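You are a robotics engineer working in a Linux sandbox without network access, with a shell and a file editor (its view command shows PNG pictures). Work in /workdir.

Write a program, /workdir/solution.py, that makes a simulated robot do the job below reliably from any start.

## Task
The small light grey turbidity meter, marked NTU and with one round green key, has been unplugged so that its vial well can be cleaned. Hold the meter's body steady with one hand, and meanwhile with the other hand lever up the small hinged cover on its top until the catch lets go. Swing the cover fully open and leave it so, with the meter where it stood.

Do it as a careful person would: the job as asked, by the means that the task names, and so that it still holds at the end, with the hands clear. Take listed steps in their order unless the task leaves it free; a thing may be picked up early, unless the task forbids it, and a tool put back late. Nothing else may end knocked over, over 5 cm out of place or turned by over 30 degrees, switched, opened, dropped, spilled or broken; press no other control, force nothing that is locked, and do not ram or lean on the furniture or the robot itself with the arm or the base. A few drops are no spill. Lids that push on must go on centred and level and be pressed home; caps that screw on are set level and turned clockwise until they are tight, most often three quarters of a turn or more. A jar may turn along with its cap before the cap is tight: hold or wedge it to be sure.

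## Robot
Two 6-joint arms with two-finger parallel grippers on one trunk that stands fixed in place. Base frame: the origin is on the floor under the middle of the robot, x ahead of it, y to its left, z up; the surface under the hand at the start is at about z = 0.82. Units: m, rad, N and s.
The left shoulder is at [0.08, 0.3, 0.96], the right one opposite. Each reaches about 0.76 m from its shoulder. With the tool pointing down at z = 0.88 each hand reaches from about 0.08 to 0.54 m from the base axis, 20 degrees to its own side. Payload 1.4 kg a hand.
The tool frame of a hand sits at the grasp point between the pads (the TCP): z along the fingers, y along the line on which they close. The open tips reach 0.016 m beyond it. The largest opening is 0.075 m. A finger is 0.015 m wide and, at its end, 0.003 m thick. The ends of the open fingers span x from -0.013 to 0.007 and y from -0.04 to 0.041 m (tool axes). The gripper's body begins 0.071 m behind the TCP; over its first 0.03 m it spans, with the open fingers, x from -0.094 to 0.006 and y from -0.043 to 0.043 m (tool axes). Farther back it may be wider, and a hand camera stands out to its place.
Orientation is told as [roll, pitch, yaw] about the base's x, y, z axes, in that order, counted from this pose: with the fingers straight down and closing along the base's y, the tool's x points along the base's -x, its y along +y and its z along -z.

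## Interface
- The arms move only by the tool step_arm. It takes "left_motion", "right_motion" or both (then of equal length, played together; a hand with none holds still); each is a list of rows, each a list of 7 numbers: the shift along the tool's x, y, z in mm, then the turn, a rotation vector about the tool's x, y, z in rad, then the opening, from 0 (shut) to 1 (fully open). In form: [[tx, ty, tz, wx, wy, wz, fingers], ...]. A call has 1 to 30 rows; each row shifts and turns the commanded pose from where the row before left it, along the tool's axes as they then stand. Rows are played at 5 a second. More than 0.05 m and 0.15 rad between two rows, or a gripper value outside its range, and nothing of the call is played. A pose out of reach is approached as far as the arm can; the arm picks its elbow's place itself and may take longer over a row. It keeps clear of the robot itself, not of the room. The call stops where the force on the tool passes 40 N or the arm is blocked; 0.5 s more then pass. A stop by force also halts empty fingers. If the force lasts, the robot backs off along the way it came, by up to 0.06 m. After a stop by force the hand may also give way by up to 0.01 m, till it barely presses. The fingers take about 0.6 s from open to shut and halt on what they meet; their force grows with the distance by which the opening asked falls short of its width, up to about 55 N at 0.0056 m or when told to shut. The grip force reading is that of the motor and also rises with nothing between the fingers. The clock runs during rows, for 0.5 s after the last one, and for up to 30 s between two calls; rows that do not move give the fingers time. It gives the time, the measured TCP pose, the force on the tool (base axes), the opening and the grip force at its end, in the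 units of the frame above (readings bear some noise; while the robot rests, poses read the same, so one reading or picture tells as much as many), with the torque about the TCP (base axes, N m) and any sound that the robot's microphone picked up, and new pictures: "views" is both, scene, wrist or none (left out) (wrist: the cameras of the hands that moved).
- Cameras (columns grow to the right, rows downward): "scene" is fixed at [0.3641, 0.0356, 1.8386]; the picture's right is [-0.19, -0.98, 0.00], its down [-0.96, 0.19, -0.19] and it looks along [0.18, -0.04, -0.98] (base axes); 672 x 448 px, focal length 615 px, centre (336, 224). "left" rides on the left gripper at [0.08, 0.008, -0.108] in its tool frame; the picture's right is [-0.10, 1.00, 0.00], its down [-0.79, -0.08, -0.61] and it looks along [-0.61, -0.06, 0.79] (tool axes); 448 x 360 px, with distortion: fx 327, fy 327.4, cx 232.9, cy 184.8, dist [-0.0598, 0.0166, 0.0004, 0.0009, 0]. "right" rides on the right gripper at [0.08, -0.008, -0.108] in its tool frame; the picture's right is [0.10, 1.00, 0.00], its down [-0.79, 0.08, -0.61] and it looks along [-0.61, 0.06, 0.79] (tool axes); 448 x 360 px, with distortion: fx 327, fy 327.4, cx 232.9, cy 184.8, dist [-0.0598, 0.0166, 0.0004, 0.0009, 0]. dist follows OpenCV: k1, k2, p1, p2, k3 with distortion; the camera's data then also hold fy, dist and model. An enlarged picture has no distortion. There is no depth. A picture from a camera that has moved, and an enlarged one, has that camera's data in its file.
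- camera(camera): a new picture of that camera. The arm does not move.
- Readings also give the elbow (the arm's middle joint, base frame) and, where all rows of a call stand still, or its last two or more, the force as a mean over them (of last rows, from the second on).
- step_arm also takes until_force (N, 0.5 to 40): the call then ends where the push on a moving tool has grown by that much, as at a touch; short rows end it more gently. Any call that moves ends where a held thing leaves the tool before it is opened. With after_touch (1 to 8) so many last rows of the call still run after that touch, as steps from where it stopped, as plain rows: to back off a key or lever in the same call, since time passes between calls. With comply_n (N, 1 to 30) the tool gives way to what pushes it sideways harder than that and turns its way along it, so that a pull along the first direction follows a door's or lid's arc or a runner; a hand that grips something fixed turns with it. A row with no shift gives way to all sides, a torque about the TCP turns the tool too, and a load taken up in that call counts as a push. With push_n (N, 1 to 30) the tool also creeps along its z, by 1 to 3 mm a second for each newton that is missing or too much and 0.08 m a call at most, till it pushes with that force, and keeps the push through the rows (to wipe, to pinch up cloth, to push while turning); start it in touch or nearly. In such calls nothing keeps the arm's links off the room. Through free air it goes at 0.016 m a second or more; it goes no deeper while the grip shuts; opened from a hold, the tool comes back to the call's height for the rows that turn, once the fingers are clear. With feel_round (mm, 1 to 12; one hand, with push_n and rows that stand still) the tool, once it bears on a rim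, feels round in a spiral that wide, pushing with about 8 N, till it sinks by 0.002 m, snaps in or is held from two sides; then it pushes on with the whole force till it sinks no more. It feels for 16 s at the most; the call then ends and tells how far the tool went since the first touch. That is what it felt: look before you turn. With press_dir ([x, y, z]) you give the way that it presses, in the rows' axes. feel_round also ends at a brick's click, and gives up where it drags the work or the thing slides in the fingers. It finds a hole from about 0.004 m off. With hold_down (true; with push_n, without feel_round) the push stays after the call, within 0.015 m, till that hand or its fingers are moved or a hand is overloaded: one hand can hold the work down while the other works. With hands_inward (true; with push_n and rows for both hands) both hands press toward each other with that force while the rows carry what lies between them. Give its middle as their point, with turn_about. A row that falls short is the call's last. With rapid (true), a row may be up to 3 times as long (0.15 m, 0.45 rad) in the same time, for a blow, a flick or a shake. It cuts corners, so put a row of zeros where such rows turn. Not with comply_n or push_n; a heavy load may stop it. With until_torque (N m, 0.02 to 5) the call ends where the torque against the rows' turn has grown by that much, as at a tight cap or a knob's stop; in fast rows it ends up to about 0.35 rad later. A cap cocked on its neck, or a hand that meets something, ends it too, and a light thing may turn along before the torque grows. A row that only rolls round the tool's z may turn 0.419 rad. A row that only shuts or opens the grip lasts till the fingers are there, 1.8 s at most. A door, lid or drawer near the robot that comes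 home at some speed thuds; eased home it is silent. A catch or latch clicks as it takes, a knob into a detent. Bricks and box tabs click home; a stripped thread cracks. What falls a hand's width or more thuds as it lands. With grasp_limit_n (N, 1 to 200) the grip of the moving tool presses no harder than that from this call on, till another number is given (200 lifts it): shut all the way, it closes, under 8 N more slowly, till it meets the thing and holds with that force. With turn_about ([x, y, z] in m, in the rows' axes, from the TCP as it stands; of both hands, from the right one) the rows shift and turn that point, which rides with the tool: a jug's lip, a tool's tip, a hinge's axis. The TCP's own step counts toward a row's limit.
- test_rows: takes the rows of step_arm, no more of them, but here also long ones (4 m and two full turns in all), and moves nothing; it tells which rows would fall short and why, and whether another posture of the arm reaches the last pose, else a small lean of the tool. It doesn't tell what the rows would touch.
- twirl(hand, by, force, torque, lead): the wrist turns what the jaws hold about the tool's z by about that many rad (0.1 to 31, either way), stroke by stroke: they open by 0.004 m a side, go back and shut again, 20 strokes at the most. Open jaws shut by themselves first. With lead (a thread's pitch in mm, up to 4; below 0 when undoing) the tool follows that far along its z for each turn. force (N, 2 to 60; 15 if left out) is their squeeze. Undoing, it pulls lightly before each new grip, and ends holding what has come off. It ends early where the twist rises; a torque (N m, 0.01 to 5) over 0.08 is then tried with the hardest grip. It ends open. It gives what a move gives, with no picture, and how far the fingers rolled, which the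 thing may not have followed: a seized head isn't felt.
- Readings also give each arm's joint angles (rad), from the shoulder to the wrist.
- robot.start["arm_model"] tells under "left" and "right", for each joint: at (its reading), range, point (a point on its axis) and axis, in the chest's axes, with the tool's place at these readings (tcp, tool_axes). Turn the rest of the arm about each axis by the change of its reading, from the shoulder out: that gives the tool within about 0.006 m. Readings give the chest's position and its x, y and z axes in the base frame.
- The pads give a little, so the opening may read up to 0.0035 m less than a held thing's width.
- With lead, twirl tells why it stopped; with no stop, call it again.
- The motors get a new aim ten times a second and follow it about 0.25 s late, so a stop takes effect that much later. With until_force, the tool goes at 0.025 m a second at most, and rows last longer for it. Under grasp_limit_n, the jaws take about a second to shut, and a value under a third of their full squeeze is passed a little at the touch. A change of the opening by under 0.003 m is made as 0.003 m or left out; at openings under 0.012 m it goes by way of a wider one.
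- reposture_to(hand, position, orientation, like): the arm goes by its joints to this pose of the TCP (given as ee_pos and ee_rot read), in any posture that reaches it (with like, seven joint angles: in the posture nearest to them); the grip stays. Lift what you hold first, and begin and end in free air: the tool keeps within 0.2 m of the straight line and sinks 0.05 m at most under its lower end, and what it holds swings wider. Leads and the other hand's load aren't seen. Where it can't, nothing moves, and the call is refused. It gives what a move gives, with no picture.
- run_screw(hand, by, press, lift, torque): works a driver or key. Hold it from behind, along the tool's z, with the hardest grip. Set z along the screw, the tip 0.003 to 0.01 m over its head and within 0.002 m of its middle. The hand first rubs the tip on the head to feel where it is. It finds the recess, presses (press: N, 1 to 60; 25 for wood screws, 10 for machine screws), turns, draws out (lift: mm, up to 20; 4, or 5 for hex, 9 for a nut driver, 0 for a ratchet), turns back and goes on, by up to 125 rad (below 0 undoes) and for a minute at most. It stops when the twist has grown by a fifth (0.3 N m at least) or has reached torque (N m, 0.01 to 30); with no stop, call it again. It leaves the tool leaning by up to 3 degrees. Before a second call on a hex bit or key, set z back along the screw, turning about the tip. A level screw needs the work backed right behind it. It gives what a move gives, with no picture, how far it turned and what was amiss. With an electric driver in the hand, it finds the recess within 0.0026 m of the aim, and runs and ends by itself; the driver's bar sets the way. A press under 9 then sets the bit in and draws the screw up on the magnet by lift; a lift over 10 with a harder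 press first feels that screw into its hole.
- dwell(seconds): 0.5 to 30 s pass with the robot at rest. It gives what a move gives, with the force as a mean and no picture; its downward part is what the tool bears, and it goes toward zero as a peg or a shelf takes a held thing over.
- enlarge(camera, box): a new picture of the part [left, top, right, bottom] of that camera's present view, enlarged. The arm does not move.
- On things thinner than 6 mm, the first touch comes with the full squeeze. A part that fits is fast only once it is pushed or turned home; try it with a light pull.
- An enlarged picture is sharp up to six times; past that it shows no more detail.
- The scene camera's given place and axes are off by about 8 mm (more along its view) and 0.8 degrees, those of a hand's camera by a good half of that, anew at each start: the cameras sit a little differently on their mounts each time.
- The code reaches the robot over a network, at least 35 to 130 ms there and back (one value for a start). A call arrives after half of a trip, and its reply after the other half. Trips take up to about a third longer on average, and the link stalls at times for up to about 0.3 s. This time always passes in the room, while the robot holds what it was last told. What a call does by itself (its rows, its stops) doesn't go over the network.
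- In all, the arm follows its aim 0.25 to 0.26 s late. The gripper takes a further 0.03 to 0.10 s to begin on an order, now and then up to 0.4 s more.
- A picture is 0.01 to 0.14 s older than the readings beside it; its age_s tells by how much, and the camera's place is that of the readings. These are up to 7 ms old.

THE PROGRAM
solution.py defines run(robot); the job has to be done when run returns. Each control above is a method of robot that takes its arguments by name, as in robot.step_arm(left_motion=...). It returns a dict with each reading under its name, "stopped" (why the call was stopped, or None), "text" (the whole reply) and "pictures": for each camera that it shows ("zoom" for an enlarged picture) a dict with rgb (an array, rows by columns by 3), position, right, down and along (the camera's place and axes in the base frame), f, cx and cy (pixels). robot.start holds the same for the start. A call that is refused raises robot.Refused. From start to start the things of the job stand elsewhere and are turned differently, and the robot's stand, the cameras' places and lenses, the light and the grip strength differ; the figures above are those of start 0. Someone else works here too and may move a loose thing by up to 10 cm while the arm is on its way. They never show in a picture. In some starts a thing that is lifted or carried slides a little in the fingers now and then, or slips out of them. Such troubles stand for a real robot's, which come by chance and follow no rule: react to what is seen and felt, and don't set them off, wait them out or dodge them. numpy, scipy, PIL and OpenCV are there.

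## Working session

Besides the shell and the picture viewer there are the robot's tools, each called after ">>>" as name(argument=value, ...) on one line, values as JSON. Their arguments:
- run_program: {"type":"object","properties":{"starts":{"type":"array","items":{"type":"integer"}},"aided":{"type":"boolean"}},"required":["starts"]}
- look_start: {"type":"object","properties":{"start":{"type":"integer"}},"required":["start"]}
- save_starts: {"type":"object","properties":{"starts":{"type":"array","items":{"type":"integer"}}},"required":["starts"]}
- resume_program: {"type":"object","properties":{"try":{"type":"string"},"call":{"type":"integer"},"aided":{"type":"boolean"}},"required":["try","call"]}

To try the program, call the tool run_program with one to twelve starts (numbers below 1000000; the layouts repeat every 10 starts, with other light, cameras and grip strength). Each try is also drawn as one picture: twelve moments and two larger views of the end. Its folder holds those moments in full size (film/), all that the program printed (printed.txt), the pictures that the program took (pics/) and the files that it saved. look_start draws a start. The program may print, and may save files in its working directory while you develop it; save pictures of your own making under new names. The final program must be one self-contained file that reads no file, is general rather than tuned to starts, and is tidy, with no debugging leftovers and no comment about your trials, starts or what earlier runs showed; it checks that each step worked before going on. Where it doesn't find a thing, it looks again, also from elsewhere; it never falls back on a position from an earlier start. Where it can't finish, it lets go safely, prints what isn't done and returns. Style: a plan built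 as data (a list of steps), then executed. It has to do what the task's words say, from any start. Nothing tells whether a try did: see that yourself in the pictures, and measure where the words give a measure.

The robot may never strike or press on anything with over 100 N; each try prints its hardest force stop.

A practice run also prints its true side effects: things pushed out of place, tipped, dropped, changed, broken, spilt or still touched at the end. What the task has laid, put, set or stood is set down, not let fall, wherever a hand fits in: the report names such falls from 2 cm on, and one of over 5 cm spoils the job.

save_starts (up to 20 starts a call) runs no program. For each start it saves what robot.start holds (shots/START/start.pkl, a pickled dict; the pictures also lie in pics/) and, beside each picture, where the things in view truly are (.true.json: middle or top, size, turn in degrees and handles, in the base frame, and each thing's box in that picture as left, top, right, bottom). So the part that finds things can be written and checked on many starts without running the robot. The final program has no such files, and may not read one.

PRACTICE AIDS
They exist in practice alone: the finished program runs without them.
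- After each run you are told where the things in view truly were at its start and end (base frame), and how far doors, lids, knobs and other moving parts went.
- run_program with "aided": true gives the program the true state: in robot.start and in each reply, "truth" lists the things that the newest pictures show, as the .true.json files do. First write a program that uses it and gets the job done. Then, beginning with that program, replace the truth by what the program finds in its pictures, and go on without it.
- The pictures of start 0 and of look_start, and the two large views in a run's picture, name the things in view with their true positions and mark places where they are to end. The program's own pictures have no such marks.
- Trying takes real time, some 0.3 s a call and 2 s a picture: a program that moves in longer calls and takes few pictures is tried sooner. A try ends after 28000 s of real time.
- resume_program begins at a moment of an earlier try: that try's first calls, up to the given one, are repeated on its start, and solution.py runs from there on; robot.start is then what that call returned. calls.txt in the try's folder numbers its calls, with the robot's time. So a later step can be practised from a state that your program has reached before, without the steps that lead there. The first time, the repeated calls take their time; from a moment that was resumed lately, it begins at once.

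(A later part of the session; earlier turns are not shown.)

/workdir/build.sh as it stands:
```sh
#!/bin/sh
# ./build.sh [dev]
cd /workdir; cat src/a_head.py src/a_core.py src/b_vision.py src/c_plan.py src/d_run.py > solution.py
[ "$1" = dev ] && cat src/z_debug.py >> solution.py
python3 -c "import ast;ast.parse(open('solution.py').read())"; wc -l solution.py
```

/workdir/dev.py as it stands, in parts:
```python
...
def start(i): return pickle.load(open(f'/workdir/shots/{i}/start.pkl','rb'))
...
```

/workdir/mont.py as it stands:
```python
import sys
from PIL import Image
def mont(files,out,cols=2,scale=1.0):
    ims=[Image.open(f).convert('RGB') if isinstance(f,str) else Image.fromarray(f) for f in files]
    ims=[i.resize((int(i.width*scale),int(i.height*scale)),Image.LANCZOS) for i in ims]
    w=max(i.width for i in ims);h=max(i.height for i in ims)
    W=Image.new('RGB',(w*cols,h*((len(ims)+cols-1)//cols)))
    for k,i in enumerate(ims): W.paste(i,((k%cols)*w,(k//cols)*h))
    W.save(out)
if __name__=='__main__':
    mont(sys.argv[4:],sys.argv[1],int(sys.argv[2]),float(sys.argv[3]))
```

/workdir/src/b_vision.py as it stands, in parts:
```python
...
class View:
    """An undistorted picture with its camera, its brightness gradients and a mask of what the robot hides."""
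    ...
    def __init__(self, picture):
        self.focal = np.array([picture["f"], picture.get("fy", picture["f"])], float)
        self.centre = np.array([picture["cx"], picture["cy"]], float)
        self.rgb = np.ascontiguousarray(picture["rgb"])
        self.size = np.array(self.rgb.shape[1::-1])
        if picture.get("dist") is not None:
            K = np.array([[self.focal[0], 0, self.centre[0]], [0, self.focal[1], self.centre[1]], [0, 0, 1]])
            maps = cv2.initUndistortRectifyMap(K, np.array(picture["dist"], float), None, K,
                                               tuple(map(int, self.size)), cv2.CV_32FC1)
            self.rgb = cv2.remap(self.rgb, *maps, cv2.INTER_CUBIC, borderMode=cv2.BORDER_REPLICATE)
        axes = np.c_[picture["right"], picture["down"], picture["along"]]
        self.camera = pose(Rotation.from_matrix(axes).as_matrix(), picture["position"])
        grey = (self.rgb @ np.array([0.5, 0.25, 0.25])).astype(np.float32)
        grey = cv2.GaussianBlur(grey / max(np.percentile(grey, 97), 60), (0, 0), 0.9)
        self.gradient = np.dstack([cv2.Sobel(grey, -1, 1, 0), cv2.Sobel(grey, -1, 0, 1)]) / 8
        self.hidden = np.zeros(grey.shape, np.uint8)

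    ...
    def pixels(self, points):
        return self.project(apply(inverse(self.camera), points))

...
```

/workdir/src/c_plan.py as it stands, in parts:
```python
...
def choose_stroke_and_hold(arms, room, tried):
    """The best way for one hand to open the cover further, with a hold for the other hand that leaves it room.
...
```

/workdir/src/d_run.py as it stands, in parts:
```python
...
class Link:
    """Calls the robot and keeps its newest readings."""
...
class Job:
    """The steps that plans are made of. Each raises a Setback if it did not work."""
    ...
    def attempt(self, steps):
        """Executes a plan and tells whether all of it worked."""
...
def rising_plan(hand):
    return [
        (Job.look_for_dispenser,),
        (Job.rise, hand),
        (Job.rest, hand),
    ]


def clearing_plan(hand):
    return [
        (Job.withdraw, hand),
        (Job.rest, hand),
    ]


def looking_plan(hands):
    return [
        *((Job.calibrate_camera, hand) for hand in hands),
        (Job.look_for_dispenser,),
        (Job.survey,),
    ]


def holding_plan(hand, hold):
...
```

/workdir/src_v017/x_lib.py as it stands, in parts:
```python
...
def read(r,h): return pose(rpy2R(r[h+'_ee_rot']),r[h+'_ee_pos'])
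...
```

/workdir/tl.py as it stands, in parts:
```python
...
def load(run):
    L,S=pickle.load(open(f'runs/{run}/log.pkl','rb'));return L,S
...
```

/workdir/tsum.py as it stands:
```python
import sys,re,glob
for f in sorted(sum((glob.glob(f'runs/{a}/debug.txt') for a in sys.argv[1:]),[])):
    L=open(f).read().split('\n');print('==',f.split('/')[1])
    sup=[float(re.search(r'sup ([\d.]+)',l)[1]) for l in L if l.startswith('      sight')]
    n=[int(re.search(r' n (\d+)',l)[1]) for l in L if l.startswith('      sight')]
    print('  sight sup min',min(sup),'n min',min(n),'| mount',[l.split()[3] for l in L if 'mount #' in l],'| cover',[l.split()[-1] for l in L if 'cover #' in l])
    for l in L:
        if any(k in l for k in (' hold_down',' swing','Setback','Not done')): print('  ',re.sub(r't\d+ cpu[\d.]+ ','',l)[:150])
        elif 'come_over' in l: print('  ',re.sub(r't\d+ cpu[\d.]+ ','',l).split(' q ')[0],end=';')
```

```bash
cd /workdir && ./build.sh >/dev/null; python tsum.py '018_*'; grep -n -B14 -A12 "Setback" runs/018_start58/debug.txt | cut -c1-230
```

```text
== 018_start50
  sight sup min 0.66 n min 154 | mount ['0.77', '0.77'] | cover ['0.1', '90.1']
    17 come_over right hold end 0 cost 0.67;    31 hold_down right tip [-0.079 -0.061  0.067] d [0.005] F [-0.7 -3.8 10.7]
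    33 come_over left grip end 90 cost 1.07;    52 swing left w 0.0099 F [ 1.1 -5.1  4.3] holdF [-2.1 -3.9 11.5] angle 90
== 018_start51
  sight sup min 0.66 n min 221 | mount ['0.75', '0.75'] | cover ['0.2', '35.9', '90.5']
    17 come_over left hold end 0 cost 0.83;    30 hold_down left tip [-0.068 -0.041  0.07 ] d [0.001] F [-2.  -0.7 10.2]
    32 come_over right grip end 35 cost 2.26;    52 swing right w 0.0086 F [-9.  -2.2 -0.6] holdF [-1.8 -0.8 10. ] angle 35
    70 come_over left hold end 36 cost 0.17;    84 hold_down left tip [-0.077 -0.017  0.076] d [-0.001] F [-6.3 -0.5 10. ]
    86 come_over right push end 90 cost 0.38;    97 swing right w 0.0 F [-12.   -4.6   0.6] holdF [-5.3 -1.4 10.1] angle 90
== 018_start53
  sight sup min 0.7 n min 259 | mount ['0.76', '0.71'] | cover ['0.1', '90.4']
    17 come_over right hold end 0 cost 0.20;    31 hold_down right tip [-0.081 -0.096  0.052] d [0.003] F [ 0.5 -3.4  9.6]
    33 come_over left grip end 90 cost 0.64;    50 swing left w 0.0088 F [ 5.8 -6.5  3.1] holdF [-0.2 -3.9 10.3] angle 90
== 018_start54
  sight sup min 0.71 n min 254 | mount ['0.76', '0.76'] | cover ['0.3', '91.1']
    17 come_over left hold end 0 cost 0.22;    31 hold_down left tip [ 0.069 -0.041  0.07 ] d [0.001] F [ 3.1  3.  10.4]
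    33 come_over right grip end 90 cost 1.11;    53 swing right w 0.0083 F [6.5 8.8 0.2] holdF [ 1.7  3.4 11.6] angle 90
== 018_start57
  sight sup min 0.62 n min 219 | mount ['0.75', '0.76'] | cover ['0.1', '45.1', '90.6']
    17 come_over left hold end 0 cost 0.44;    31 hold_down left tip [0.079 0.09  0.047] d [0.002] F [ 2.8  1.  12.2]
    33 come_over right grip end 48 cost 0.98;    49 swing right w 0.0086 F [ 5.7  5.6 -0.4] holdF [ 1.3  1.2 11.4] angle 48
    68 come_over right hold end 45 cost 0.56;    82 hold_down right tip [-0.08   0.09   0.045] d [-0.] F [ 1.6  0.9 12.5]
    84 come_over left grip end 90 cost 0.48;   102 swing left w 0.0089 F [ 9.4 -5.4  2.1] holdF [ 1.1 -0.1 12.5] angle 90
== 018_start58
  sight sup min 0.67 n min 86 | mount ['0.76', '0.76'] | cover ['0.1', '0.2', '42.1', '90.9']
    17 come_over left hold end 0 cost 0.89;    30 hold_down left tip [ 0.074 -0.103  0.057] d [0.009] F [-0.2  1.3  0.2]
   Setback: the left hand was stopped: stopped in row 12 (left hand): the arm was blocked (hand on something outside); the commanded pose is now the meas
    40 come_over left hold end 0 cost 0.31;    54 hold_down left tip [ 0.073 -0.019  0.075] d [-0.001] F [-0.3  3.9 10. ]
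    56 come_over right grip end 48 cost 1.42;    68 swing right w 0.0085 F [ 6.2  3.7 -0.6] holdF [ 1.   3.2 10.9] angle 48
    87 come_over left hold end 42 cost 0.17;   101 hold_down left tip [ 0.073 -0.017  0.075] d [-0.002] F [0.8 3.8 9.8]
   103 come_over right grip end 90 cost 0.78;   122 swing right w 0.0085 F [9.3 9.  2.5] holdF [ 1.3  2.9 10.3] angle 90
27-        follow #22 left want [ -1.9   1.3 -11.2] miss [ 0.2 -0.3  0.1] 0.3deg F [ 4.  -0.6  0.5]
28-        follow #23 left want [-1.8  1.5 -9.9] miss [0.6 0.6 1.4] 0.2deg F [ 2.4 -1.4  2.3]
29- 23 t52 cpu0.0 approach left miss [0.6 0.6 1.4]
30-      search #24 n 631 sup 0.83 at [0.62  0.138] 145.2
31- 24 t52 cpu1.6 confirm_meter  meter [0.62  0.138] 145.3 angle 0.0 disp (array([ 0.621, -0.172]), 180)
32-      sight #25 n 86 sup 0.92 x [-1.  7.  1. -1. -1.  1.] angle 0.0
33- 25 t52 cpu0.6 sight left perr [  5.1  -6.8 -11.8] rerr [-0.   3.5  0.5]
34-        follow #26 left want [ -0.4  -0.2 -11.2] miss [-1.9 -0.7 -3.6] 0.4deg F [ 0.2 -0.5  1.9]
35-        follow #27 left want [ 1.6  0.4 -7.7] miss [0.4 0.3 0.9] 0.3deg F [ 1.  -0.4  1.9]
36-        follow #28 left want [ -0.8  -0.5 -12.1] miss [ 0.9  0.  -1.2] 0.2deg F [ 0.6 -0.6  1.3]
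37- 28 t59 cpu0.0 approach left miss [ 0.9  0.  -1.2]
38-        follow #29 left want [ -2.7  -3.9 -13.6] miss [2.3 2.1 5.4] 0.9deg F [2.5 0.6 3.2]
39-      # 30 stops so far: 1 | stopped in row 12 (left hand): the arm was blocked (hand on something outside); the commanded pose is now the measured one
40- 30 t64 cpu0.0 hold_down left tip [ 0.074 -0.103  0.057] d [0.009] F [-0.2  1.3  0.2]
41:Setback: the left hand was stopped: stopped in row 12 (left hand): the arm was blocked (hand on something outside); the commanded pose is now the measured one.
42- 30 t64 cpu0.0 withdraw right 
43-      # 31 stops so far: 1
44-        press #31 left [0. 0. 0.] moved [-5.2  1.1 -4.7] lead [ 5.2 -1.1  4.7] F [ 0.2 -1.  -1.1]
45-      # 32 stops so far: 1
46-        follow #32 left want [-0.2  0.1  9.9] miss [-5.1  0.3 -2.9] 1.7deg F [ 0.5 -0.1 -2. ]
47-      # 33 stops so far: 1
48-        follow #33 left want [ 4.9 -0.3 12.8] miss [ 2.  -0.5  3.2] 0.9deg F [ 0.5 -0.2 -1.6]
49-      # 34 stops so far: 1
50-        follow #34 left want [-2.3  0.6 10. ] miss [-1.1 -0.6 -2.6] 0.4deg F [ 0.4  0.3 -3.6]
51-      # 35 stops so far: 1
52-        follow #35 left want [ 1.1  0.6 57.6] miss [ 0.   2.2 -0.3] 0.6deg F [-0.5  0.2 -2.2]
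53- 35 t71 cpu0.0 withdraw left 
```

View /workdir/runs/018_start58/film.png

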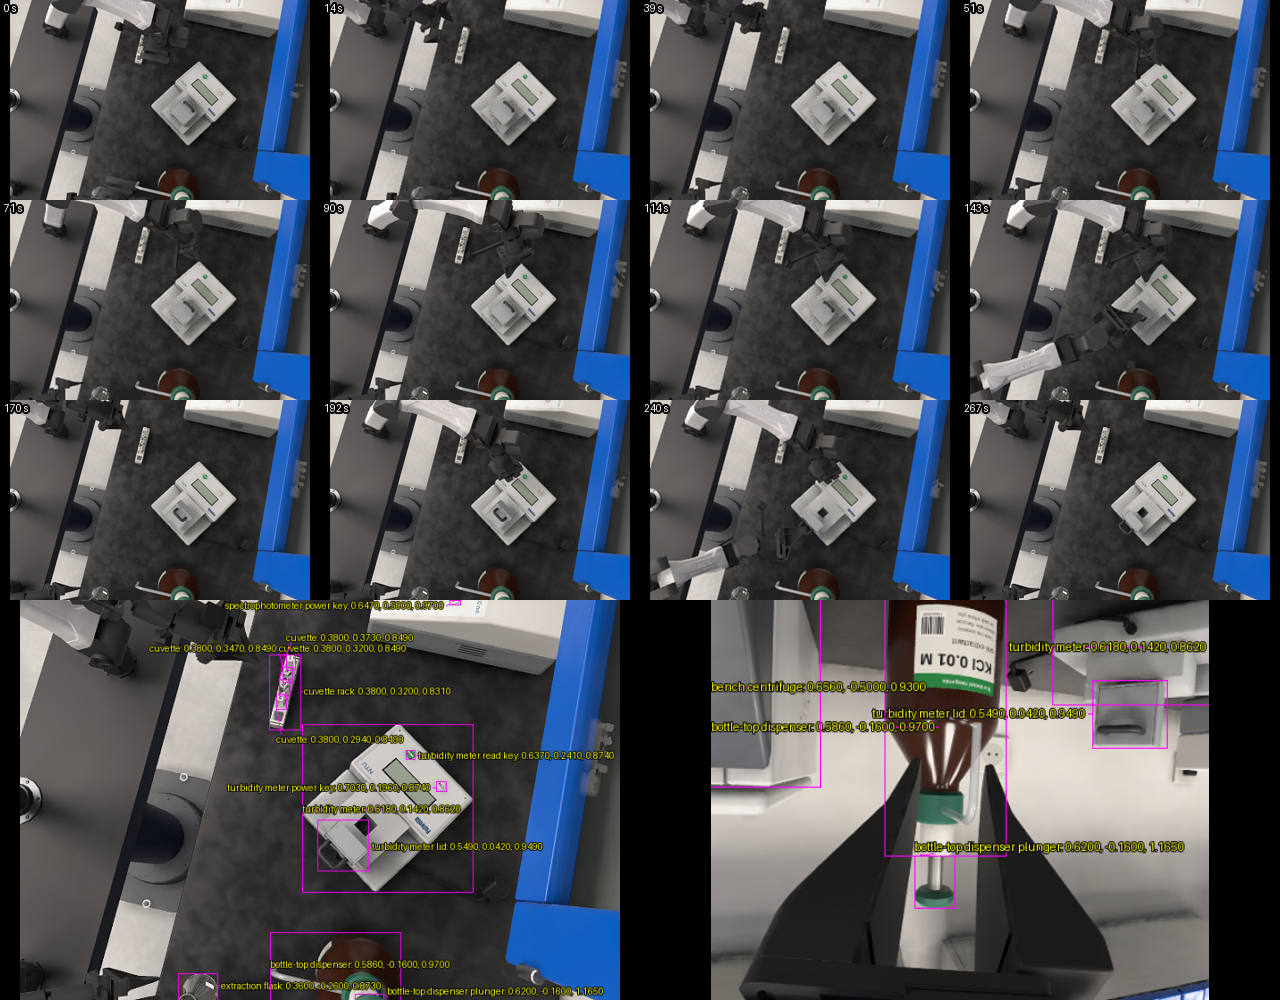

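```bash
cd /workdir && ls runs/018_start58/film runs/018_start58/pics | tr '\n' ' '; python - <<'E'
import cv2,glob,numpy as np
fs=sorted(glob.glob('runs/018_start58/film/*'))
im=cv2.imread(fs[0]);print(im.shape)
T=[]
for f in fs:
    im=cv2.imread(f)
    if im.shape[:2]!=(448,672): continue
    c=im[255:375,440:580].astype(float)
    c=np.clip((c/110)**0.8*255,0,255).astype(np.uint8)
    c=cv2.resize(c,None,fx=2.2,fy=2.2,interpolation=cv2.INTER_CUBIC);cv2.putText(c,f.split('/')[-1][:14],(2,14),0,.5,(0,255,255),1);T.append(c)
while len(T)%4:T.append(T[0]*0)
cv2.imwrite('/tmp/plug.png',np.vstack([np.hstack(T[i:i+4]) for i in range(0,len(T),4)]))
E
```

```text
runs/018_start58/film: 00_0s.png 01_14s.png 02_39s.png 03_51s.png 04_71s.png 05_90s.png 06_114s.png 07_143s.png 08_170s.png 09_192s.png 10_240s.png 11_267s.png  runs/018_start58/pics: 000_left.json 000_left.png 000_right.json 000_right.png 000_scene.json 000_scene.png 001_scene.json 001_scene.png 006_scene.json 006_scene.png 013_left.json 013_left.png 015_right.json 015_right.png 016_scene.json 016_scene.png 017_scene.json 017_scene.png 018_zoom.json 018_zoom.png 023_scene.json 023_scene.png 024_left.json 024_left.png 030_scene.json 030_scene.png 031_left.json 031_left.png 046_scene.json 046_scene.png 047_scene.json 047_scene.png 048_zoom.json 048_zoom.png 051_scene.json 051_scene.png 052_left.json 052_left.png 058_scene.json 058_scene.png 059_left.json 059_left.png 071_right.json 071_right.png 074_right.json 074_right.png 080_right.json 080_right.png 103_scene.json 103_scene.png 104_scene.json 104_scene.png 105_zoom.json 105_zoom.png 108_scene.json 108_scene.png 109_left.json 109_left.png 114_scene.json 114_scene.png 115_left.json 115_left.png 125_right.json 125_right.png 130_right.json 130_right.png 135_right.json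 135_right.png 162_scene.json 162_scene.png 163_scene.json 163_scene.png 164_zoom.json 164_zoom.png (400, 640, 3)Traceback (most recent call last):
  File "<stdin>", line 12, in <module>
    return _nx.concatenate(arrs, 0, dtype=dtype, casting=casting)
           ~~~~~~~~~~~~~~~^^^^^^^^^^^^^^^^^^^^^^^^^^^^^^^^^^^^^^^
ValueError: need at least one array to concatenate
```

View /tmp/plug.png

```text
The path /tmp/plug.png does not exist. Please provide a valid path.
```

```bash
cd /workdir && python - <<'E'
import cv2,glob,numpy as np
fs=sorted(glob.glob('runs/018_start58/pics/*scene.png'))
T=[]
for f in fs[1:]:
    im=cv2.imread(f)
    c=im[275:365,490:580].astype(float)
    c=np.clip((c/90)**0.9*255,0,255).astype(np.uint8)
    c=cv2.resize(c,None,fx=2.2,fy=2.2,interpolation=cv2.INTER_CUBIC);cv2.putText(c,f.split('/')[-1][:3],(2,14),0,.5,(0,255,255),1);T.append(c)
while len(T)%6:T.append(T[0]*0)
cv2.imwrite('/tmp/plug.png',np.vstack([np.hstack(T[i:i+6]) for i in range(0,len(T),6)]))
E
cat > /tmp/pl.py <<'E'
import json,glob
for s in (8,18,108,118,128,138):
    for f in glob.glob(f'/workdir/shots/{s}/**/*.true.json',recursive=True):
        d=json.load(open(f))
        d=d if isinstance(d,list) else d.get('things',d)
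        for x in d:
            if 'plug' in str(x)[:60]: print(s,f.split('/')[-1],x)
E
python /tmp/pl.py | cut -c1-250 | head
```

```text
(no output)
```

View /tmp/plug.png

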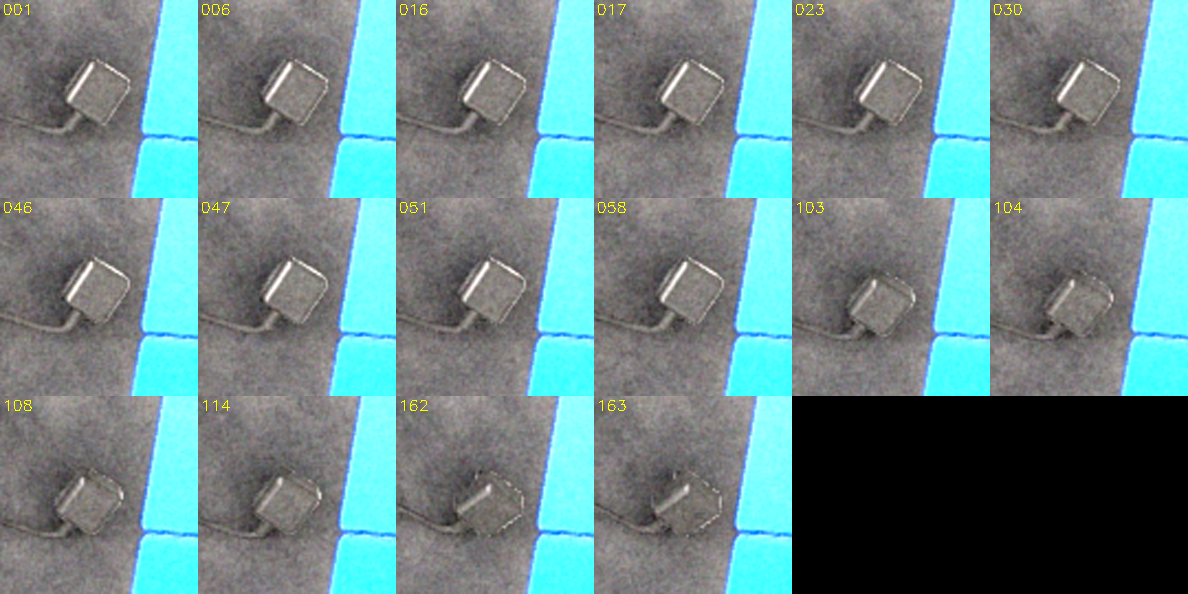

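```bash
cd /workdir; cat > solution.py <<'E'
def run(robot):
    for i in range(11):
        r = robot.camera(camera="scene")
        for x in r.get("truth") or []:
            if "plug" in x["name"] and i in (0, 3, 5, 7, 10):
                print(round(r["time_s"]), {k: v for k, v in x.items() if k not in ("name", "box", "handles")})
        if i < 10:
            robot.dwell(seconds=30)
E
```

```text
(no output)
```

>>> run_program(starts=[58,53], aided=true)

```text
start 58: the program ran to its end; ended at 306 s after 21 calls; force stops 0; side effects: none; picture: runs/019_start58/film.png
truly, at the start (base frame, m): turbidity meter middle [0.618, 0.143, 0.862], turned 146.0 degrees; turbidity meter lid middle [0.586, 0.096, 0.933], turned to -0.0 degrees (shut 0.0, open 90.0); cuvette middle [0.38, 0.294, 0.849], turned -89.0 degrees; cuvette middle [0.38, 0.32, 0.849], turned -113.0 degrees; extraction flask middle [0.36, -0.26, 0.873], turned -90.0 degrees; cuvette middle [0.38, 0.347, 0.849], turned -113.0 degrees; cuvette rack middle [0.38, 0.32, 0.831], turned -90.0 degrees; cuvette middle [0.38, 0.373, 0.849], turned -84.0 degrees; bottle-top dispenser middle [0.586, -0.16, 0.97], turned -90.0 degrees; turbidity meter read key middle [0.637, 0.242, 0.874], slid to -0.0 (shut 0.0, open 0.002); turbidity meter power key middle [0.703, 0.198, 0.874], slid to -0.0 (shut 0.0, open 0.002); spectrophotometer power key middle [0.647, 0.5, 0.97], slid to -0.0 (shut 0.0, open 0.002); bottle-top dispenser plunger middle [0.62, -0.16, 1.165], slid to -0.0 (shut 0.0, open 0.035); bench centrifuge middle [0.656, -0.5, 0.93], turned -90.0 degrees; turbidity meter cord middle [0.685, 0.023, 0.832]
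truly, at the end (base frame, m): turbidity meter middle [0.618, 0.143, 0.862], turned 146.0 degrees; turbidity meter lid middle [0.586, 0.096, 0.933], turned to -0.0 degrees (shut 0.0, open 90.0); cuvette middle [0.38, 0.294, 0.849], turned -89.0 degrees; cuvette middle [0.38, 0.32, 0.849], turned -113.0 degrees; extraction flask middle [0.36, -0.26, 0.873], turned -90.0 degrees; cuvette middle [0.38, 0.347, 0.849], turned -113.0 degrees; cuvette rack middle [0.38, 0.32, 0.831], turned -90.0 degrees; cuvette middle [0.38, 0.373, 0.849], turned -84.0 degrees; bottle-top dispenser middle [0.586, -0.16, 0.97], turned -90.0 degrees; turbidity meter read key middle [0.637, 0.242, 0.874], slid to -0.0 (shut 0.0, open 0.002); turbidity meter power key middle [0.703, 0.198, 0.874], slid to -0.0 (shut 0.0, open 0.002); spectrophotometer power key middle [0.647, 0.5, 0.97], slid to -0.0 (shut 0.0, open 0.002); bottle-top dispenser plunger middle [0.62, -0.16, 1.165], slid to -0.0 (shut 0.0, open 0.035); bench centrifuge middle [0.656, -0.5, 0.93], turned -90.0 degrees; turbidity meter cord middle [0.685, 0.023, 0.832]
truly, parts that move: turbidity meter lid turns from 0 (shut) to 90 (open) degrees: -0 at the start, -0 to -0 on the way, -0 at the end; turbidity meter read key slides from 0 (shut) to 2 (open) mm: -0 at the start, -0 to -0 on the way, -0 at the end; turbidity meter power key slides from 0 (shut) to 2 (open) mm: -0 at the start, -0 to -0 on the way, -0 at the end; spectrophotometer power key slides from 0 (shut) to 2 (open) mm: -0 at the start, -0 to -0 on the way, -0 at the end; bottle-top dispenser plunger slides from 0 (shut) to 35 (open) mm: -0 at the start, -0 to -0 on the way, -0 at the end

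start 53: the program crashed; ended at 0 s after 1 calls; force stops 0; side effects: none; picture: runs/019_start53/film.png
truly, at the start (base frame, m): turbidity meter middle [0.503, 0.051, 0.862], turned 23.0 degrees; turbidity meter lid middle [0.481, 0.103, 0.933], turned to -0.0 degrees (shut 0.0, open 90.0); cuvette middle [0.33, 0.297, 0.849], turned -113.0 degrees; cuvette middle [0.33, 0.323, 0.849], turned -84.0 degrees; cuvette middle [0.33, 0.27, 0.849], turned -113.0 degrees; cuvette rack middle [0.33, 0.27, 0.831], turned -90.0 degrees; extraction flask middle [0.31, -0.31, 0.873], turned -90.0 degrees; cuvette middle [0.33, 0.244, 0.849], turned -89.0 degrees; turbidity meter plug middle [0.5, 0.228, 0.85], turned 17.0 degrees; bottle-top dispenser middle [0.536, -0.21, 0.97], turned -90.0 degrees; turbidity meter cord middle [0.522, 0.146, 0.851]; spectrophotometer wavelength dial middle [0.518, 0.475, 0.953], turned to 0.0 degrees (shut 0.0, open 270.0); centrifuge cupboard left drawer middle [0.441, -0.35, 0.67], slid to 0.0 (shut 0.0, open 0.39); spectrophotometer power key middle [0.597, 0.45, 0.97], slid to -0.0 (shut 0.0, open 0.002); turbidity meter power key middle [0.503, -0.05, 0.874], slid to -0.0 (shut 0.0, open 0.002); bench centrifuge middle [0.606, -0.55, 0.93], turned -90.0 degrees
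truly, at the end (base frame, m): turbidity meter middle [0.503, 0.051, 0.862], turned 23.0 degrees; turbidity meter lid middle [0.481, 0.103, 0.933], turned to -0.0 degrees (shut 0.0, open 90.0); cuvette middle [0.33, 0.297, 0.849], turned -113.0 degrees; cuvette middle [0.33, 0.323, 0.849], turned -84.0 degrees; cuvette middle [0.33, 0.27, 0.849], turned -113.0 degrees; cuvette rack middle [0.33, 0.27, 0.831], turned -90.0 degrees; extraction flask middle [0.31, -0.31, 0.873], turned -90.0 degrees; cuvette middle [0.33, 0.244, 0.849], turned -89.0 degrees; turbidity meter plug middle [0.5, 0.228, 0.85], turned 17.0 degrees; bottle-top dispenser middle [0.536, -0.21, 0.97], turned -90.0 degrees; turbidity meter cord middle [0.522, 0.146, 0.851]; spectrophotometer wavelength dial middle [0.518, 0.475, 0.953], turned to 0.0 degrees (shut 0.0, open 270.0); centrifuge cupboard left drawer middle [0.441, -0.35, 0.67], slid to 0.0 (shut 0.0, open 0.39); spectrophotometer power key middle [0.597, 0.45, 0.97], slid to -0.0 (shut 0.0, open 0.002); turbidity meter power key middle [0.503, -0.05, 0.874], slid to -0.0 (shut 0.0, open 0.002); bench centrifuge middle [0.606, -0.55, 0.93], turned -90.0 degrees
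truly, parts that move: turbidity meter lid turns from 0 (shut) to 90 (open) degrees: -0 at the start, -0 to -0 on the way, -0 at the end; spectrophotometer wavelength dial turns from 0 (shut) to 270 (open) degrees: 0 at the start, 0 to 0 on the way, 0 at the end; centrifuge cupboard left drawer slides from 0 (shut) to 390 (open) mm: 0 at the start, 0 to 0 on the way, 0 at the end; spectrophotometer power key slides from 0 (shut) to 2 (open) mm: -0 at the start, -0 to -0 on the way, -0 at the end; turbidity meter power key slides from 0 (shut) to 2 (open) mm: -0 at the start, -0 to -0 on the way, -0 at the end
Traceback (most recent call last):
  File "solution.py", line 6, in run
    print(round(r["time_s"]), {k: v for k, v in x.items() if k not in ("name", "box", "handles")})
                ~^^^^^^^^^^
KeyError: 'time_s'
```

```bash
cd /workdir && ./build.sh
```

```text
1379 solution.py
```

```bash
cd /workdir && cat > tplug.py <<'E'
import sys,cv2,glob,json,numpy as np,pickle
from dev import *
# usage: tplug.py x y z run...
P=np.array(list(map(float,sys.argv[1:4])));rows=[]
for run in sys.argv[4:]:
    fs=sorted(glob.glob(f'runs/{run}/pics/*scene.png'));T=[]
    fs=[fs[int(i)] for i in np.linspace(0,len(fs)-1,8).round()]
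    calls=open(f'runs/{run}/calls.txt').read()
    for f in fs:
        j=json.load(open(f[:-3]+'json'));d=P-j['position'];z=d@j['along']
        u,v=j['cx']+j['f']*(d@j['right'])/z,j['cy']+j['f']*(d@j['down'])/z
        c=cv2.getRectSubPix(cv2.imread(f),(76,76),(u,v)).astype(float)
        c=np.clip((c/(2*np.median(c)))**0.9*255,0,255).astype(np.uint8)
        c=cv2.resize(c,None,fx=2,fy=2,interpolation=cv2.INTER_CUBIC);cv2.putText(c,run[-7:]+' '+f.split('/')[-1][:3],(2,14),0,.45,(0,255,255),1);T.append(c)
    rows.append(np.hstack(T))
cv2.imwrite('/tmp/plug.png',np.vstack(rows))
E
python - <<'E'
import json,numpy as np
j=json.load(open('/workdir/runs/018_start58/pics/001_scene.json'))
r=np.array(j['along'])+np.array(j['right'])*(535-j['cx'])/j['f']+np.array(j['down'])*(318-j['cy'])/j['f']
print(np.array(j['position'])+r*(0.845-j['position'][2])/r[2])
E
head -c 600 runs/018_start58/calls.txt
```

```text
[0.84859813 0.03840712 0.845     ]
1 0.1 s camera
2 2.1 s step_arm
3 3.8 s step_arm
4 7.3 s step_arm
5 7.3 s camera
6 13.5 s step_arm
7 16.3 s step_arm
8 18.0 s step_arm
9 21.0 s step_arm
10 21.1 s camera
11 23.3 s step_arm
12 23.4 s camera
13 23.6 s camera
14 23.8 s camera
15 26.4 s enlarge
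16 39.4 s step_arm
17 44.6 s step_arm
18 44.6 s camera
19 46.4 s camera
20 48.4 s step_arm
21 49.6 s step_arm
22 51.0 s step_arm
23 52.5 s step_arm
24 52.6 s camera
25 54.3 s camera
26 56.5 s step_arm
27 57.6 s step_arm
28 59.0 s step_arm
29 60.6 s step_arm
30 64.0 s step_arm
31 65.2 s step_arm
32 66.4 s step_arm
33 67.5 s step_arm
34 68.7 
```

```bash
cd /workdir && python tplug.py .8486 .0384 .845 019_start58 018_start58 015_start38 011_start8
```

```text
(no output)
```

View /tmp/plug.png

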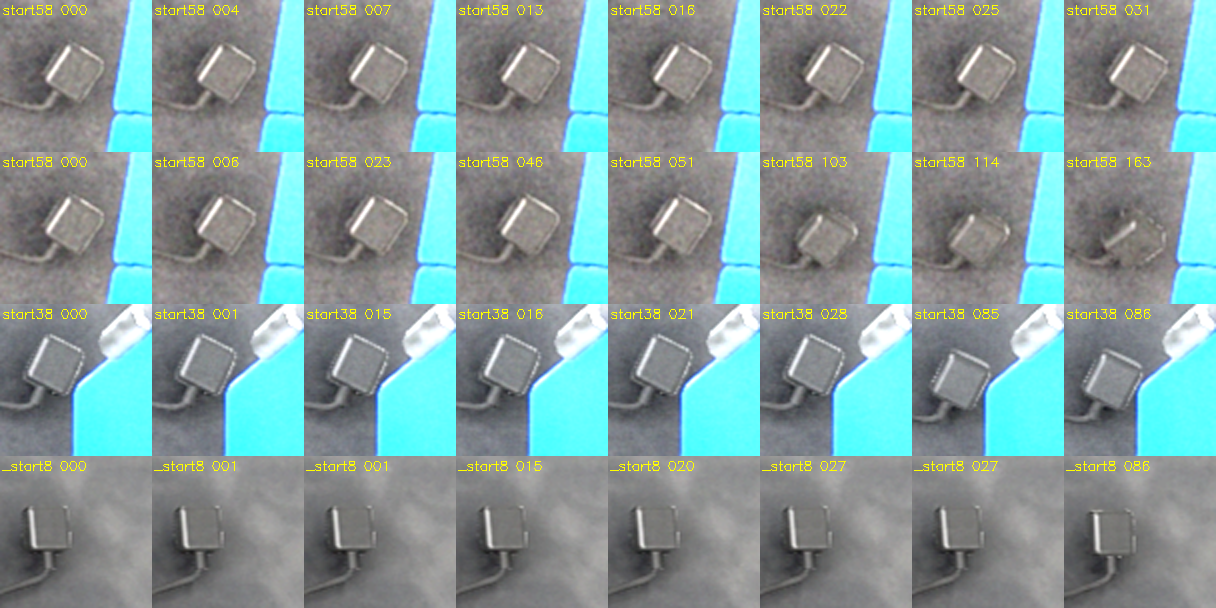

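```bash
cd /workdir && cat > src/f_longhold.py <<'E'

def _run0(robot):
    job = Job(robot); hands = list(job.hands.values())
    for hand in hands: job.attempt(rising_plan(hand))
    job.attempt(looking_plan(hands))
    stroke, hold = choose_stroke_and_hold([h.arm for h in hands], job.room, [])
    hand = job.hands[hold.hand]
    job.attempt(holding_plan(hand, hold))
    def watch(n, s):
        for i in range(n):
            r = robot.camera(camera='scene')
            print('Setback-plug', [(x['centre'], {k: v for k, v in x.items() if 'turn' in k or 'til' in k or k == 'size'}) for x in r.get('truth') or [] if 'plug' in x['name']])
            robot.dwell(seconds=s)
    watch(6, 25)
    job.attempt(clearing_plan(hand))
    watch(4, 25)
E
./build.sh dev && cat src/f_longhold.py >> solution.py
```

```text
1464 solution.py
```

>>> run_program(starts=[58,53], aided=true)

```text
start 58: the program ran to its end; ended at 335 s after 57 calls; force stops 0; side effects: none; picture: runs/020_start58/film.png
truly, at the start (base frame, m): turbidity meter middle [0.618, 0.143, 0.862], turned 146.0 degrees; turbidity meter lid middle [0.586, 0.096, 0.933], turned to -0.0 degrees (shut 0.0, open 90.0); cuvette middle [0.38, 0.294, 0.849], turned -89.0 degrees; cuvette middle [0.38, 0.32, 0.849], turned -113.0 degrees; extraction flask middle [0.36, -0.26, 0.873], turned -90.0 degrees; cuvette middle [0.38, 0.347, 0.849], turned -113.0 degrees; cuvette rack middle [0.38, 0.32, 0.831], turned -90.0 degrees; cuvette middle [0.38, 0.373, 0.849], turned -84.0 degrees; bottle-top dispenser middle [0.586, -0.16, 0.97], turned -90.0 degrees; turbidity meter read key middle [0.637, 0.242, 0.874], slid to -0.0 (shut 0.0, open 0.002); turbidity meter power key middle [0.703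, 0.198, 0.874], slid to -0.0 (shut 0.0, open 0.002); spectrophotometer power key middle [0.647, 0.5, 0.97], slid to -0.0 (shut 0.0, open 0.002); bottle-top dispenser plunger middle [0.62, -0.16, 1.165], slid to -0.0 (shut 0.0, open 0.035); bench centrifuge middle [0.656, -0.5, 0.93], turned -90.0 degrees; turbidity meter cord middle [0.685, 0.023, 0.832]
truly, at the end (base frame, m): turbidity meter middle [0.618, 0.143, 0.862], turned 146.0 degrees; turbidity meter lid middle [0.586, 0.096, 0.933], turned to -0.0 degrees (shut 0.0, open 90.0); extraction flask middle [0.36, -0.26, 0.873], turned -90.0 degrees; cuvette middle [0.38, 0.32, 0.849], turned -113.0 degrees; cuvette middle [0.38, 0.294, 0.849], turned -89.0 degrees; cuvette middle [0.38, 0.347, 0.849], turned -113.0 degrees; cuvette middle [0.38, 0.373, 0.849], turned -84.0 degrees; cuvette rack middle [0.38, 0.32, 0.831], turned -90.0 degrees; bottle-top dispenser volume dial middle [0.62, -0.198, 1.063], turned to 90.0 degrees (shut 0.0, open 180.0); bottle-top dispenser middle [0.586, -0.16, 0.97], turned -90.0 degrees; bottle-top dispenser plunger middle [0.62, -0.16, 1.165], slid to -0.0 (shut 0.0, open 0.035); turbidity meter read key middle [0.637, 0.242, 0.874], slid to -0.0 (shut 0.0, open 0.002); spectrophotometer power key middle [0.647, 0.5, 0.97], slid to -0.0 (shut 0.0, open 0.002); turbidity meter power key middle [0.703, 0.197, 0.874], slid to -0.0 (shut 0.0, open 0.002); bench centrifuge middle [0.656, -0.5, 0.93], turned -90.0 degrees
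truly, parts that move: turbidity meter lid turns from 0 (shut) to 90 (open) degrees: -0 at the start, -0 to -0 on the way, -0 at the end; turbidity meter read key slides from 0 (shut) to 2 (open) mm: -0 at the start, -0 to -0 on the way, -0 at the end; turbidity meter power key slides from 0 (shut) to 2 (open) mm: -0 at the start, -0 to -0 on the way, -0 at the end; spectrophotometer power key slides from 0 (shut) to 2 (open) mm: -0 at the start, -0 to -0 on the way, -0 at the end; bottle-top dispenser plunger slides from 0 (shut) to 35 (open) mm: -0 at the start, -0 to -0 on the way, -0 at the end; spectrophotometer wavelength dial turns from 0 (shut) to 270 (open) degrees: 0 at the start, 0 to 0 on the way, 0 at the end; bottle-top dispenser volume dial turns from 0 (shut) to 180 (open) degrees: 90 at the start, 90 to 90 on the way, 90 at the end
Setback-plug [([0.839, 0.051, 0.841], {'size': [0.036, 0.04, 0.043], 'tilt': 16})]
Setback-plug [([0.839, 0.051, 0.841], {'size': [0.036, 0.04, 0.043], 'tilt': 16})]
Setback-plug [([0.839, 0.051, 0.841], {'size': [0.036, 0.04, 0.043], 'tilt': 16})]
Setback-plug [([0.839, 0.051, 0.841], {'size': [0.036, 0.04, 0.043], 'tilt': 16})]
Setback-plug [([0.839, 0.051, 0.841], {'size': [0.036, 0.04, 0.043], 'tilt': 16})]
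Setback-plug [([0.839, 0.051, 0.841], {'size': [0.036, 0.04, 0.043], 'tilt': 16})]
Setback-plug []
Setback-plug []
Setback-plug []
Setback-plug []

start 53: the program ran to its end; ended at 336 s after 57 calls; force stops 0; side effects: none; picture: runs/020_start53/film.png
truly, at the start (base frame, m): turbidity meter middle [0.503, 0.051, 0.862], turned 23.0 degrees; turbidity meter lid middle [0.481, 0.103, 0.933], turned to -0.0 degrees (shut 0.0, open 90.0); cuvette middle [0.33, 0.297, 0.849], turned -113.0 degrees; cuvette middle [0.33, 0.323, 0.849], turned -84.0 degrees; cuvette middle [0.33, 0.27, 0.849], turned -113.0 degrees; cuvette rack middle [0.33, 0.27, 0.831], turned -90.0 degrees; extraction flask middle [0.31, -0.31, 0.873], turned -90.0 degrees; cuvette middle [0.33, 0.244, 0.849], turned -89.0 degrees; turbidity meter plug middle [0.5, 0.228, 0.85], turned 17.0 degrees; bottle-top dispenser middle [0.536, -0.21, 0.97], turned -90.0 degrees; turbidity meter cord middle [0.522, 0.146, 0.851]; spectrophotometer wavelength dial middle [0.518, 0.475, 0.953], turned to 0.0 degrees (shut 0.0, open 270.0); centrifuge cupboard left drawer middle [0.441, -0.35, 0.67], slid to 0.0 (shut 0.0, open 0.39); spectrophotometer power key middle [0.597, 0.45, 0.97], slid to -0.0 (shut 0.0, open 0.002); turbidity meter power key middle [0.503, -0.05, 0.874], slid to -0.0 (shut 0.0, open 0.002); bench centrifuge middle [0.606, -0.55, 0.93], turned -90.0 degrees
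truly, at the end (base frame, m): turbidity meter middle [0.503, 0.051, 0.862], turned 23.0 degrees; turbidity meter lid middle [0.481, 0.103, 0.933], turned to -0.0 degrees (shut 0.0, open 90.0); extraction flask middle [0.31, -0.31, 0.873], turned -90.0 degrees; cuvette middle [0.33, 0.244, 0.849], turned -89.0 degrees; cuvette rack middle [0.33, 0.27, 0.831], turned -90.0 degrees; turbidity meter plug middle [0.502, 0.227, 0.853], turned 19.0 degrees; bottle-top dispenser volume dial middle [0.57, -0.248, 1.063], turned to 90.0 degrees (shut 0.0, open 180.0); spectrophotometer wavelength dial middle [0.518, 0.475, 0.953], turned to 0.0 degrees (shut 0.0, open 270.0); bottle-top dispenser middle [0.536, -0.21, 0.97], turned -90.0 degrees; turbidity meter cord middle [0.523, 0.145, 0.851]; spectrophotometer power key middle [0.597, 0.45, 0.97], slid to -0.0 (shut 0.0, open 0.002); turbidity meter power key middle [0.503, -0.05, 0.874], slid to -0.0 (shut 0.0, open 0.002); centrifuge cupboard left drawer middle [0.441, -0.35, 0.67], slid to 0.0 (shut 0.0, open 0.39); bench centrifuge middle [0.606, -0.55, 0.93], turned -90.0 degrees; bench centrifuge lid middle [0.649, -0.55, 1.054], turned to -0.0 degrees (shut 0.0, open 88.0); turbidity meter read key middle [0.576, -0.018, 0.874], slid to -0.0 (shut 0.0, open 0.002)
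truly, parts that move: turbidity meter lid turns from 0 (shut) to 90 (open) degrees: -0 at the start, -0 to -0 on the way, -0 at the end; spectrophotometer wavelength dial turns from 0 (shut) to 270 (open) degrees: 0 at the start, 0 to 0 on the way, 0 at the end; centrifuge cupboard left drawer slides from 0 (shut) to 390 (open) mm: 0 at the start, 0 to 0 on the way, 0 at the end; spectrophotometer power key slides from 0 (shut) to 2 (open) mm: -0 at the start, -0 to -0 on the way, -0 at the end; turbidity meter power key slides from 0 (shut) to 2 (open) mm: -0 at the start, -0 to -0 on the way, -0 at the end; turbidity meter read key slides from 0 (shut) to 2 (open) mm: -0 at the start, -0 to -0 on the way, -0 at the end; photometry cupboard right drawer slides from 0 (shut) to 390 (open) mm: 0 at the start, 0 to 0 on the way, 0 at the end; bottle-top dispenser volume dial turns from 0 (shut) to 180 (open) degrees: 90 at the start, 90 to 90 on the way, 90 at the end
Setback-plug [([0.5, 0.228, 0.85], {'size': [0.036, 0.04, 0.043], 'tilt': 54})]
Setback-plug [([0.5, 0.228, 0.85], {'size': [0.036, 0.04, 0.043], 'tilt': 54})]
Setback-plug [([0.5, 0.228, 0.85], {'size': [0.036, 0.04, 0.043], 'tilt': 54})]
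Setback-plug [([0.5, 0.228, 0.85], {'size': [0.036, 0.04, 0.043], 'tilt': 54})]
Setback-plug [([0.5, 0.228, 0.85], {'size': [0.036, 0.04, 0.043], 'tilt': 54})]
Setback-plug [([0.5, 0.228, 0.85], {'size': [0.036, 0.04, 0.043], 'tilt': 54})]
Setback-plug [([0.502, 0.227, 0.853], {'size': [0.036, 0.04, 0.043], 'tilt': 55})]
Setback-plug [([0.502, 0.227, 0.853], {'size': [0.036, 0.04, 0.043], 'tilt': 55})]
Setback-plug [([0.502, 0.227, 0.853], {'size': [0.036, 0.04, 0.043], 'tilt': 55})]
Setback-plug [([0.502, 0.227, 0.853], {'size': [0.036, 0.04, 0.043], 'tilt': 55})]
```

```bash
cd /workdir && ./build.sh; sed -i 's/np.linspace(0,len(fs)-1,8).round()/(range(len(fs)-10,len(fs)) if "020" in run or "021" in run else np.linspace(0,len(fs)-1,10).round())/; s/fx=2,fy=2/fx=1.7,fy=1.7/' tplug.py; python tplug.py .8486 .0384 .845 020_start58
```

```text
1379 solution.py
```

View /tmp/plug.png

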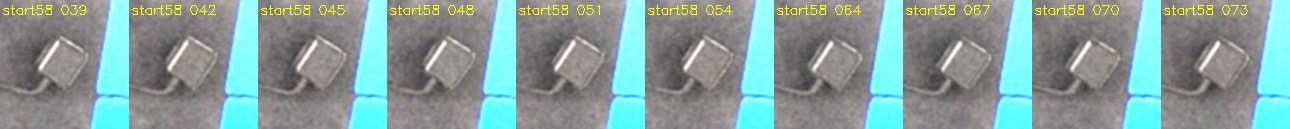

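```bash
cd /workdir; cat > src/f_track.py <<'E'

_call1 = Link.call
_PL = dict(on=False, last=None)
def _track(self, control, **a):
    r = _call1(self, control, **a)
    if _STEP[0] == 'hold_down': _PL['on'] = True
    if _PL['on'] and control == 'step_arm':
        v = View(self.robot.start['pictures']['scene'])
        if 'box' not in _PL:
            t = {x['name']: x for x in self.robot.start['truth']}
            P = t['turbidity meter plug']['centre'] if 'turbidity meter plug' in t else [0.839, 0.051, 0.841]
            u = v.pixels(np.array([P]))[0]; _PL['box'] = [int(u[0] - 30), int(u[1] - 20), int(u[0] + 30), int(u[1] + 20)]
        z = self.robot.enlarge(camera='scene', box=_PL['box'])
        t = {x['name']: x for x in (z.get('truth') or [])}
        t.update({x['name']: x for x in (self.robot.camera(camera='scene').get('truth') or [])})
        p = t.get('turbidity meter plug', {})
        now = (p.get('centre'), p.get('tilt'), [t.get('turbidity meter' + k, {}).get('centre', [0, 0])[:2] for k in ('', ' read key', ' power key')], t.get('turbidity meter lid', {}).get('now'))
        if now != _PL['last']: print(f"PLUG #{len(_LOG)} t{r['time_s']:.0f} {_STEP[0]} {list(a)[0][:5]}", *now)
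        _PL['last'] = now
    return r
Link.call = _track
E
./build.sh dev && cat src/f_track.py >> solution.py
```

```text
1464 solution.py
```

>>> run_program(starts=[38], aided=true)

```text
start 38: the program ran to its end; ended at 142 s after 130 calls; force stops 0; side effects: none; picture: runs/021_start38/film.png
truly, at the start (base frame, m): turbidity meter middle [0.618, 0.143, 0.862], turned 146.0 degrees; turbidity meter lid middle [0.586, 0.096, 0.933], turned to -0.0 degrees (shut 0.0, open 90.0); cuvette middle [0.38, 0.294, 0.849], turned -89.0 degrees; cuvette middle [0.38, 0.32, 0.849], turned -113.0 degrees; extraction flask middle [0.36, -0.26, 0.873], turned -90.0 degrees; cuvette rack middle [0.38, 0.32, 0.831], turned -90.0 degrees; cuvette middle [0.38, 0.347, 0.849], turned -113.0 degrees; cuvette middle [0.38, 0.373, 0.849], turned -84.0 degrees; bottle-top dispenser middle [0.586, -0.16, 0.97], turned -90.0 degrees; turbidity meter read key middle [0.637, 0.242, 0.874], slid to -0.0 (shut 0.0, open 0.002); spectrophotometer wavelength dial middle [0.568, 0.525, 0.953], turned to 0.0 degrees (shut 0.0, open 270.0); bottle-top dispenser volume dial middle [0.62, -0.198, 1.063], turned to 90.0 degrees (shut 0.0, open 180.0); turbidity meter power key middle [0.703, 0.198, 0.874], slid to -0.0 (shut 0.0, open 0.002); spectrophotometer power key middle [0.647, 0.5, 0.97], slid to -0.0 (shut 0.0, open 0.002); bottle-top dispenser plunger middle [0.62, -0.16, 1.165], slid to -0.0 (shut 0.0, open 0.035); bench centrifuge middle [0.656, -0.5, 0.93], turned -90.0 degrees
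truly, at the end (base frame, m): turbidity meter middle [0.617, 0.141, 0.862], turned 145.0 degrees; turbidity meter lid middle [0.549, 0.042, 0.949], turned to 90.0 degrees (shut 0.0, open 90.0); cuvette middle [0.38, 0.294, 0.849], turned -89.0 degrees; cuvette middle [0.38, 0.32, 0.849], turned -113.0 degrees; cuvette middle [0.38, 0.347, 0.849], turned -113.0 degrees; cuvette middle [0.38, 0.373, 0.849], turned -84.0 degrees; cuvette rack middle [0.38, 0.32, 0.831], turned -90.0 degrees; bottle-top dispenser volume dial middle [0.62, -0.198, 1.063], turned to 90.0 degrees (shut 0.0, open 180.0); bottle-top dispenser middle [0.586, -0.16, 0.97], turned -90.0 degrees; spectrophotometer wavelength dial middle [0.568, 0.525, 0.953], turned to 0.0 degrees (shut 0.0, open 270.0); bottle-top dispenser plunger middle [0.62, -0.16, 1.165], slid to -0.0 (shut 0.0, open 0.035); turbidity meter read key middle [0.637, 0.24, 0.874], slid to -0.0 (shut 0.0, open 0.002); spectrophotometer power key middle [0.647, 0.5, 0.97], slid to -0.0 (shut 0.0, open 0.002); turbidity meter power key middle [0.703, 0.195, 0.874], slid to -0.0 (shut 0.0, open 0.002); bench centrifuge middle [0.656, -0.5, 0.93], turned -90.0 degrees
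truly, parts that move: turbidity meter lid turns from 0 (shut) to 90 (open) degrees: -0 at the start, -0 to 90 on the way, 90 at the end; turbidity meter read key slides from 0 (shut) to 2 (open) mm: -0 at the start, -0 to -0 on the way, -0 at the end; spectrophotometer wavelength dial turns from 0 (shut) to 270 (open) degrees: 0 at the start, 0 to 0 on the way, 0 at the end; bottle-top dispenser volume dial turns from 0 (shut) to 180 (open) degrees: 90 at the start, 90 to 90 on the way, 90 at the end; turbidity meter power key slides from 0 (shut) to 2 (open) mm: -0 at the start, -0 to -0 on the way, -0 at the end; spectrophotometer power key slides from 0 (shut) to 2 (open) mm: -0 at the start, -0 to -0 on the way, -0 at the end; bottle-top dispenser plunger slides from 0 (shut) to 35 (open) mm: -0 at the start, -0 to -0 on the way, -0 at the end
The cover is fully open and the hands are clear.
```

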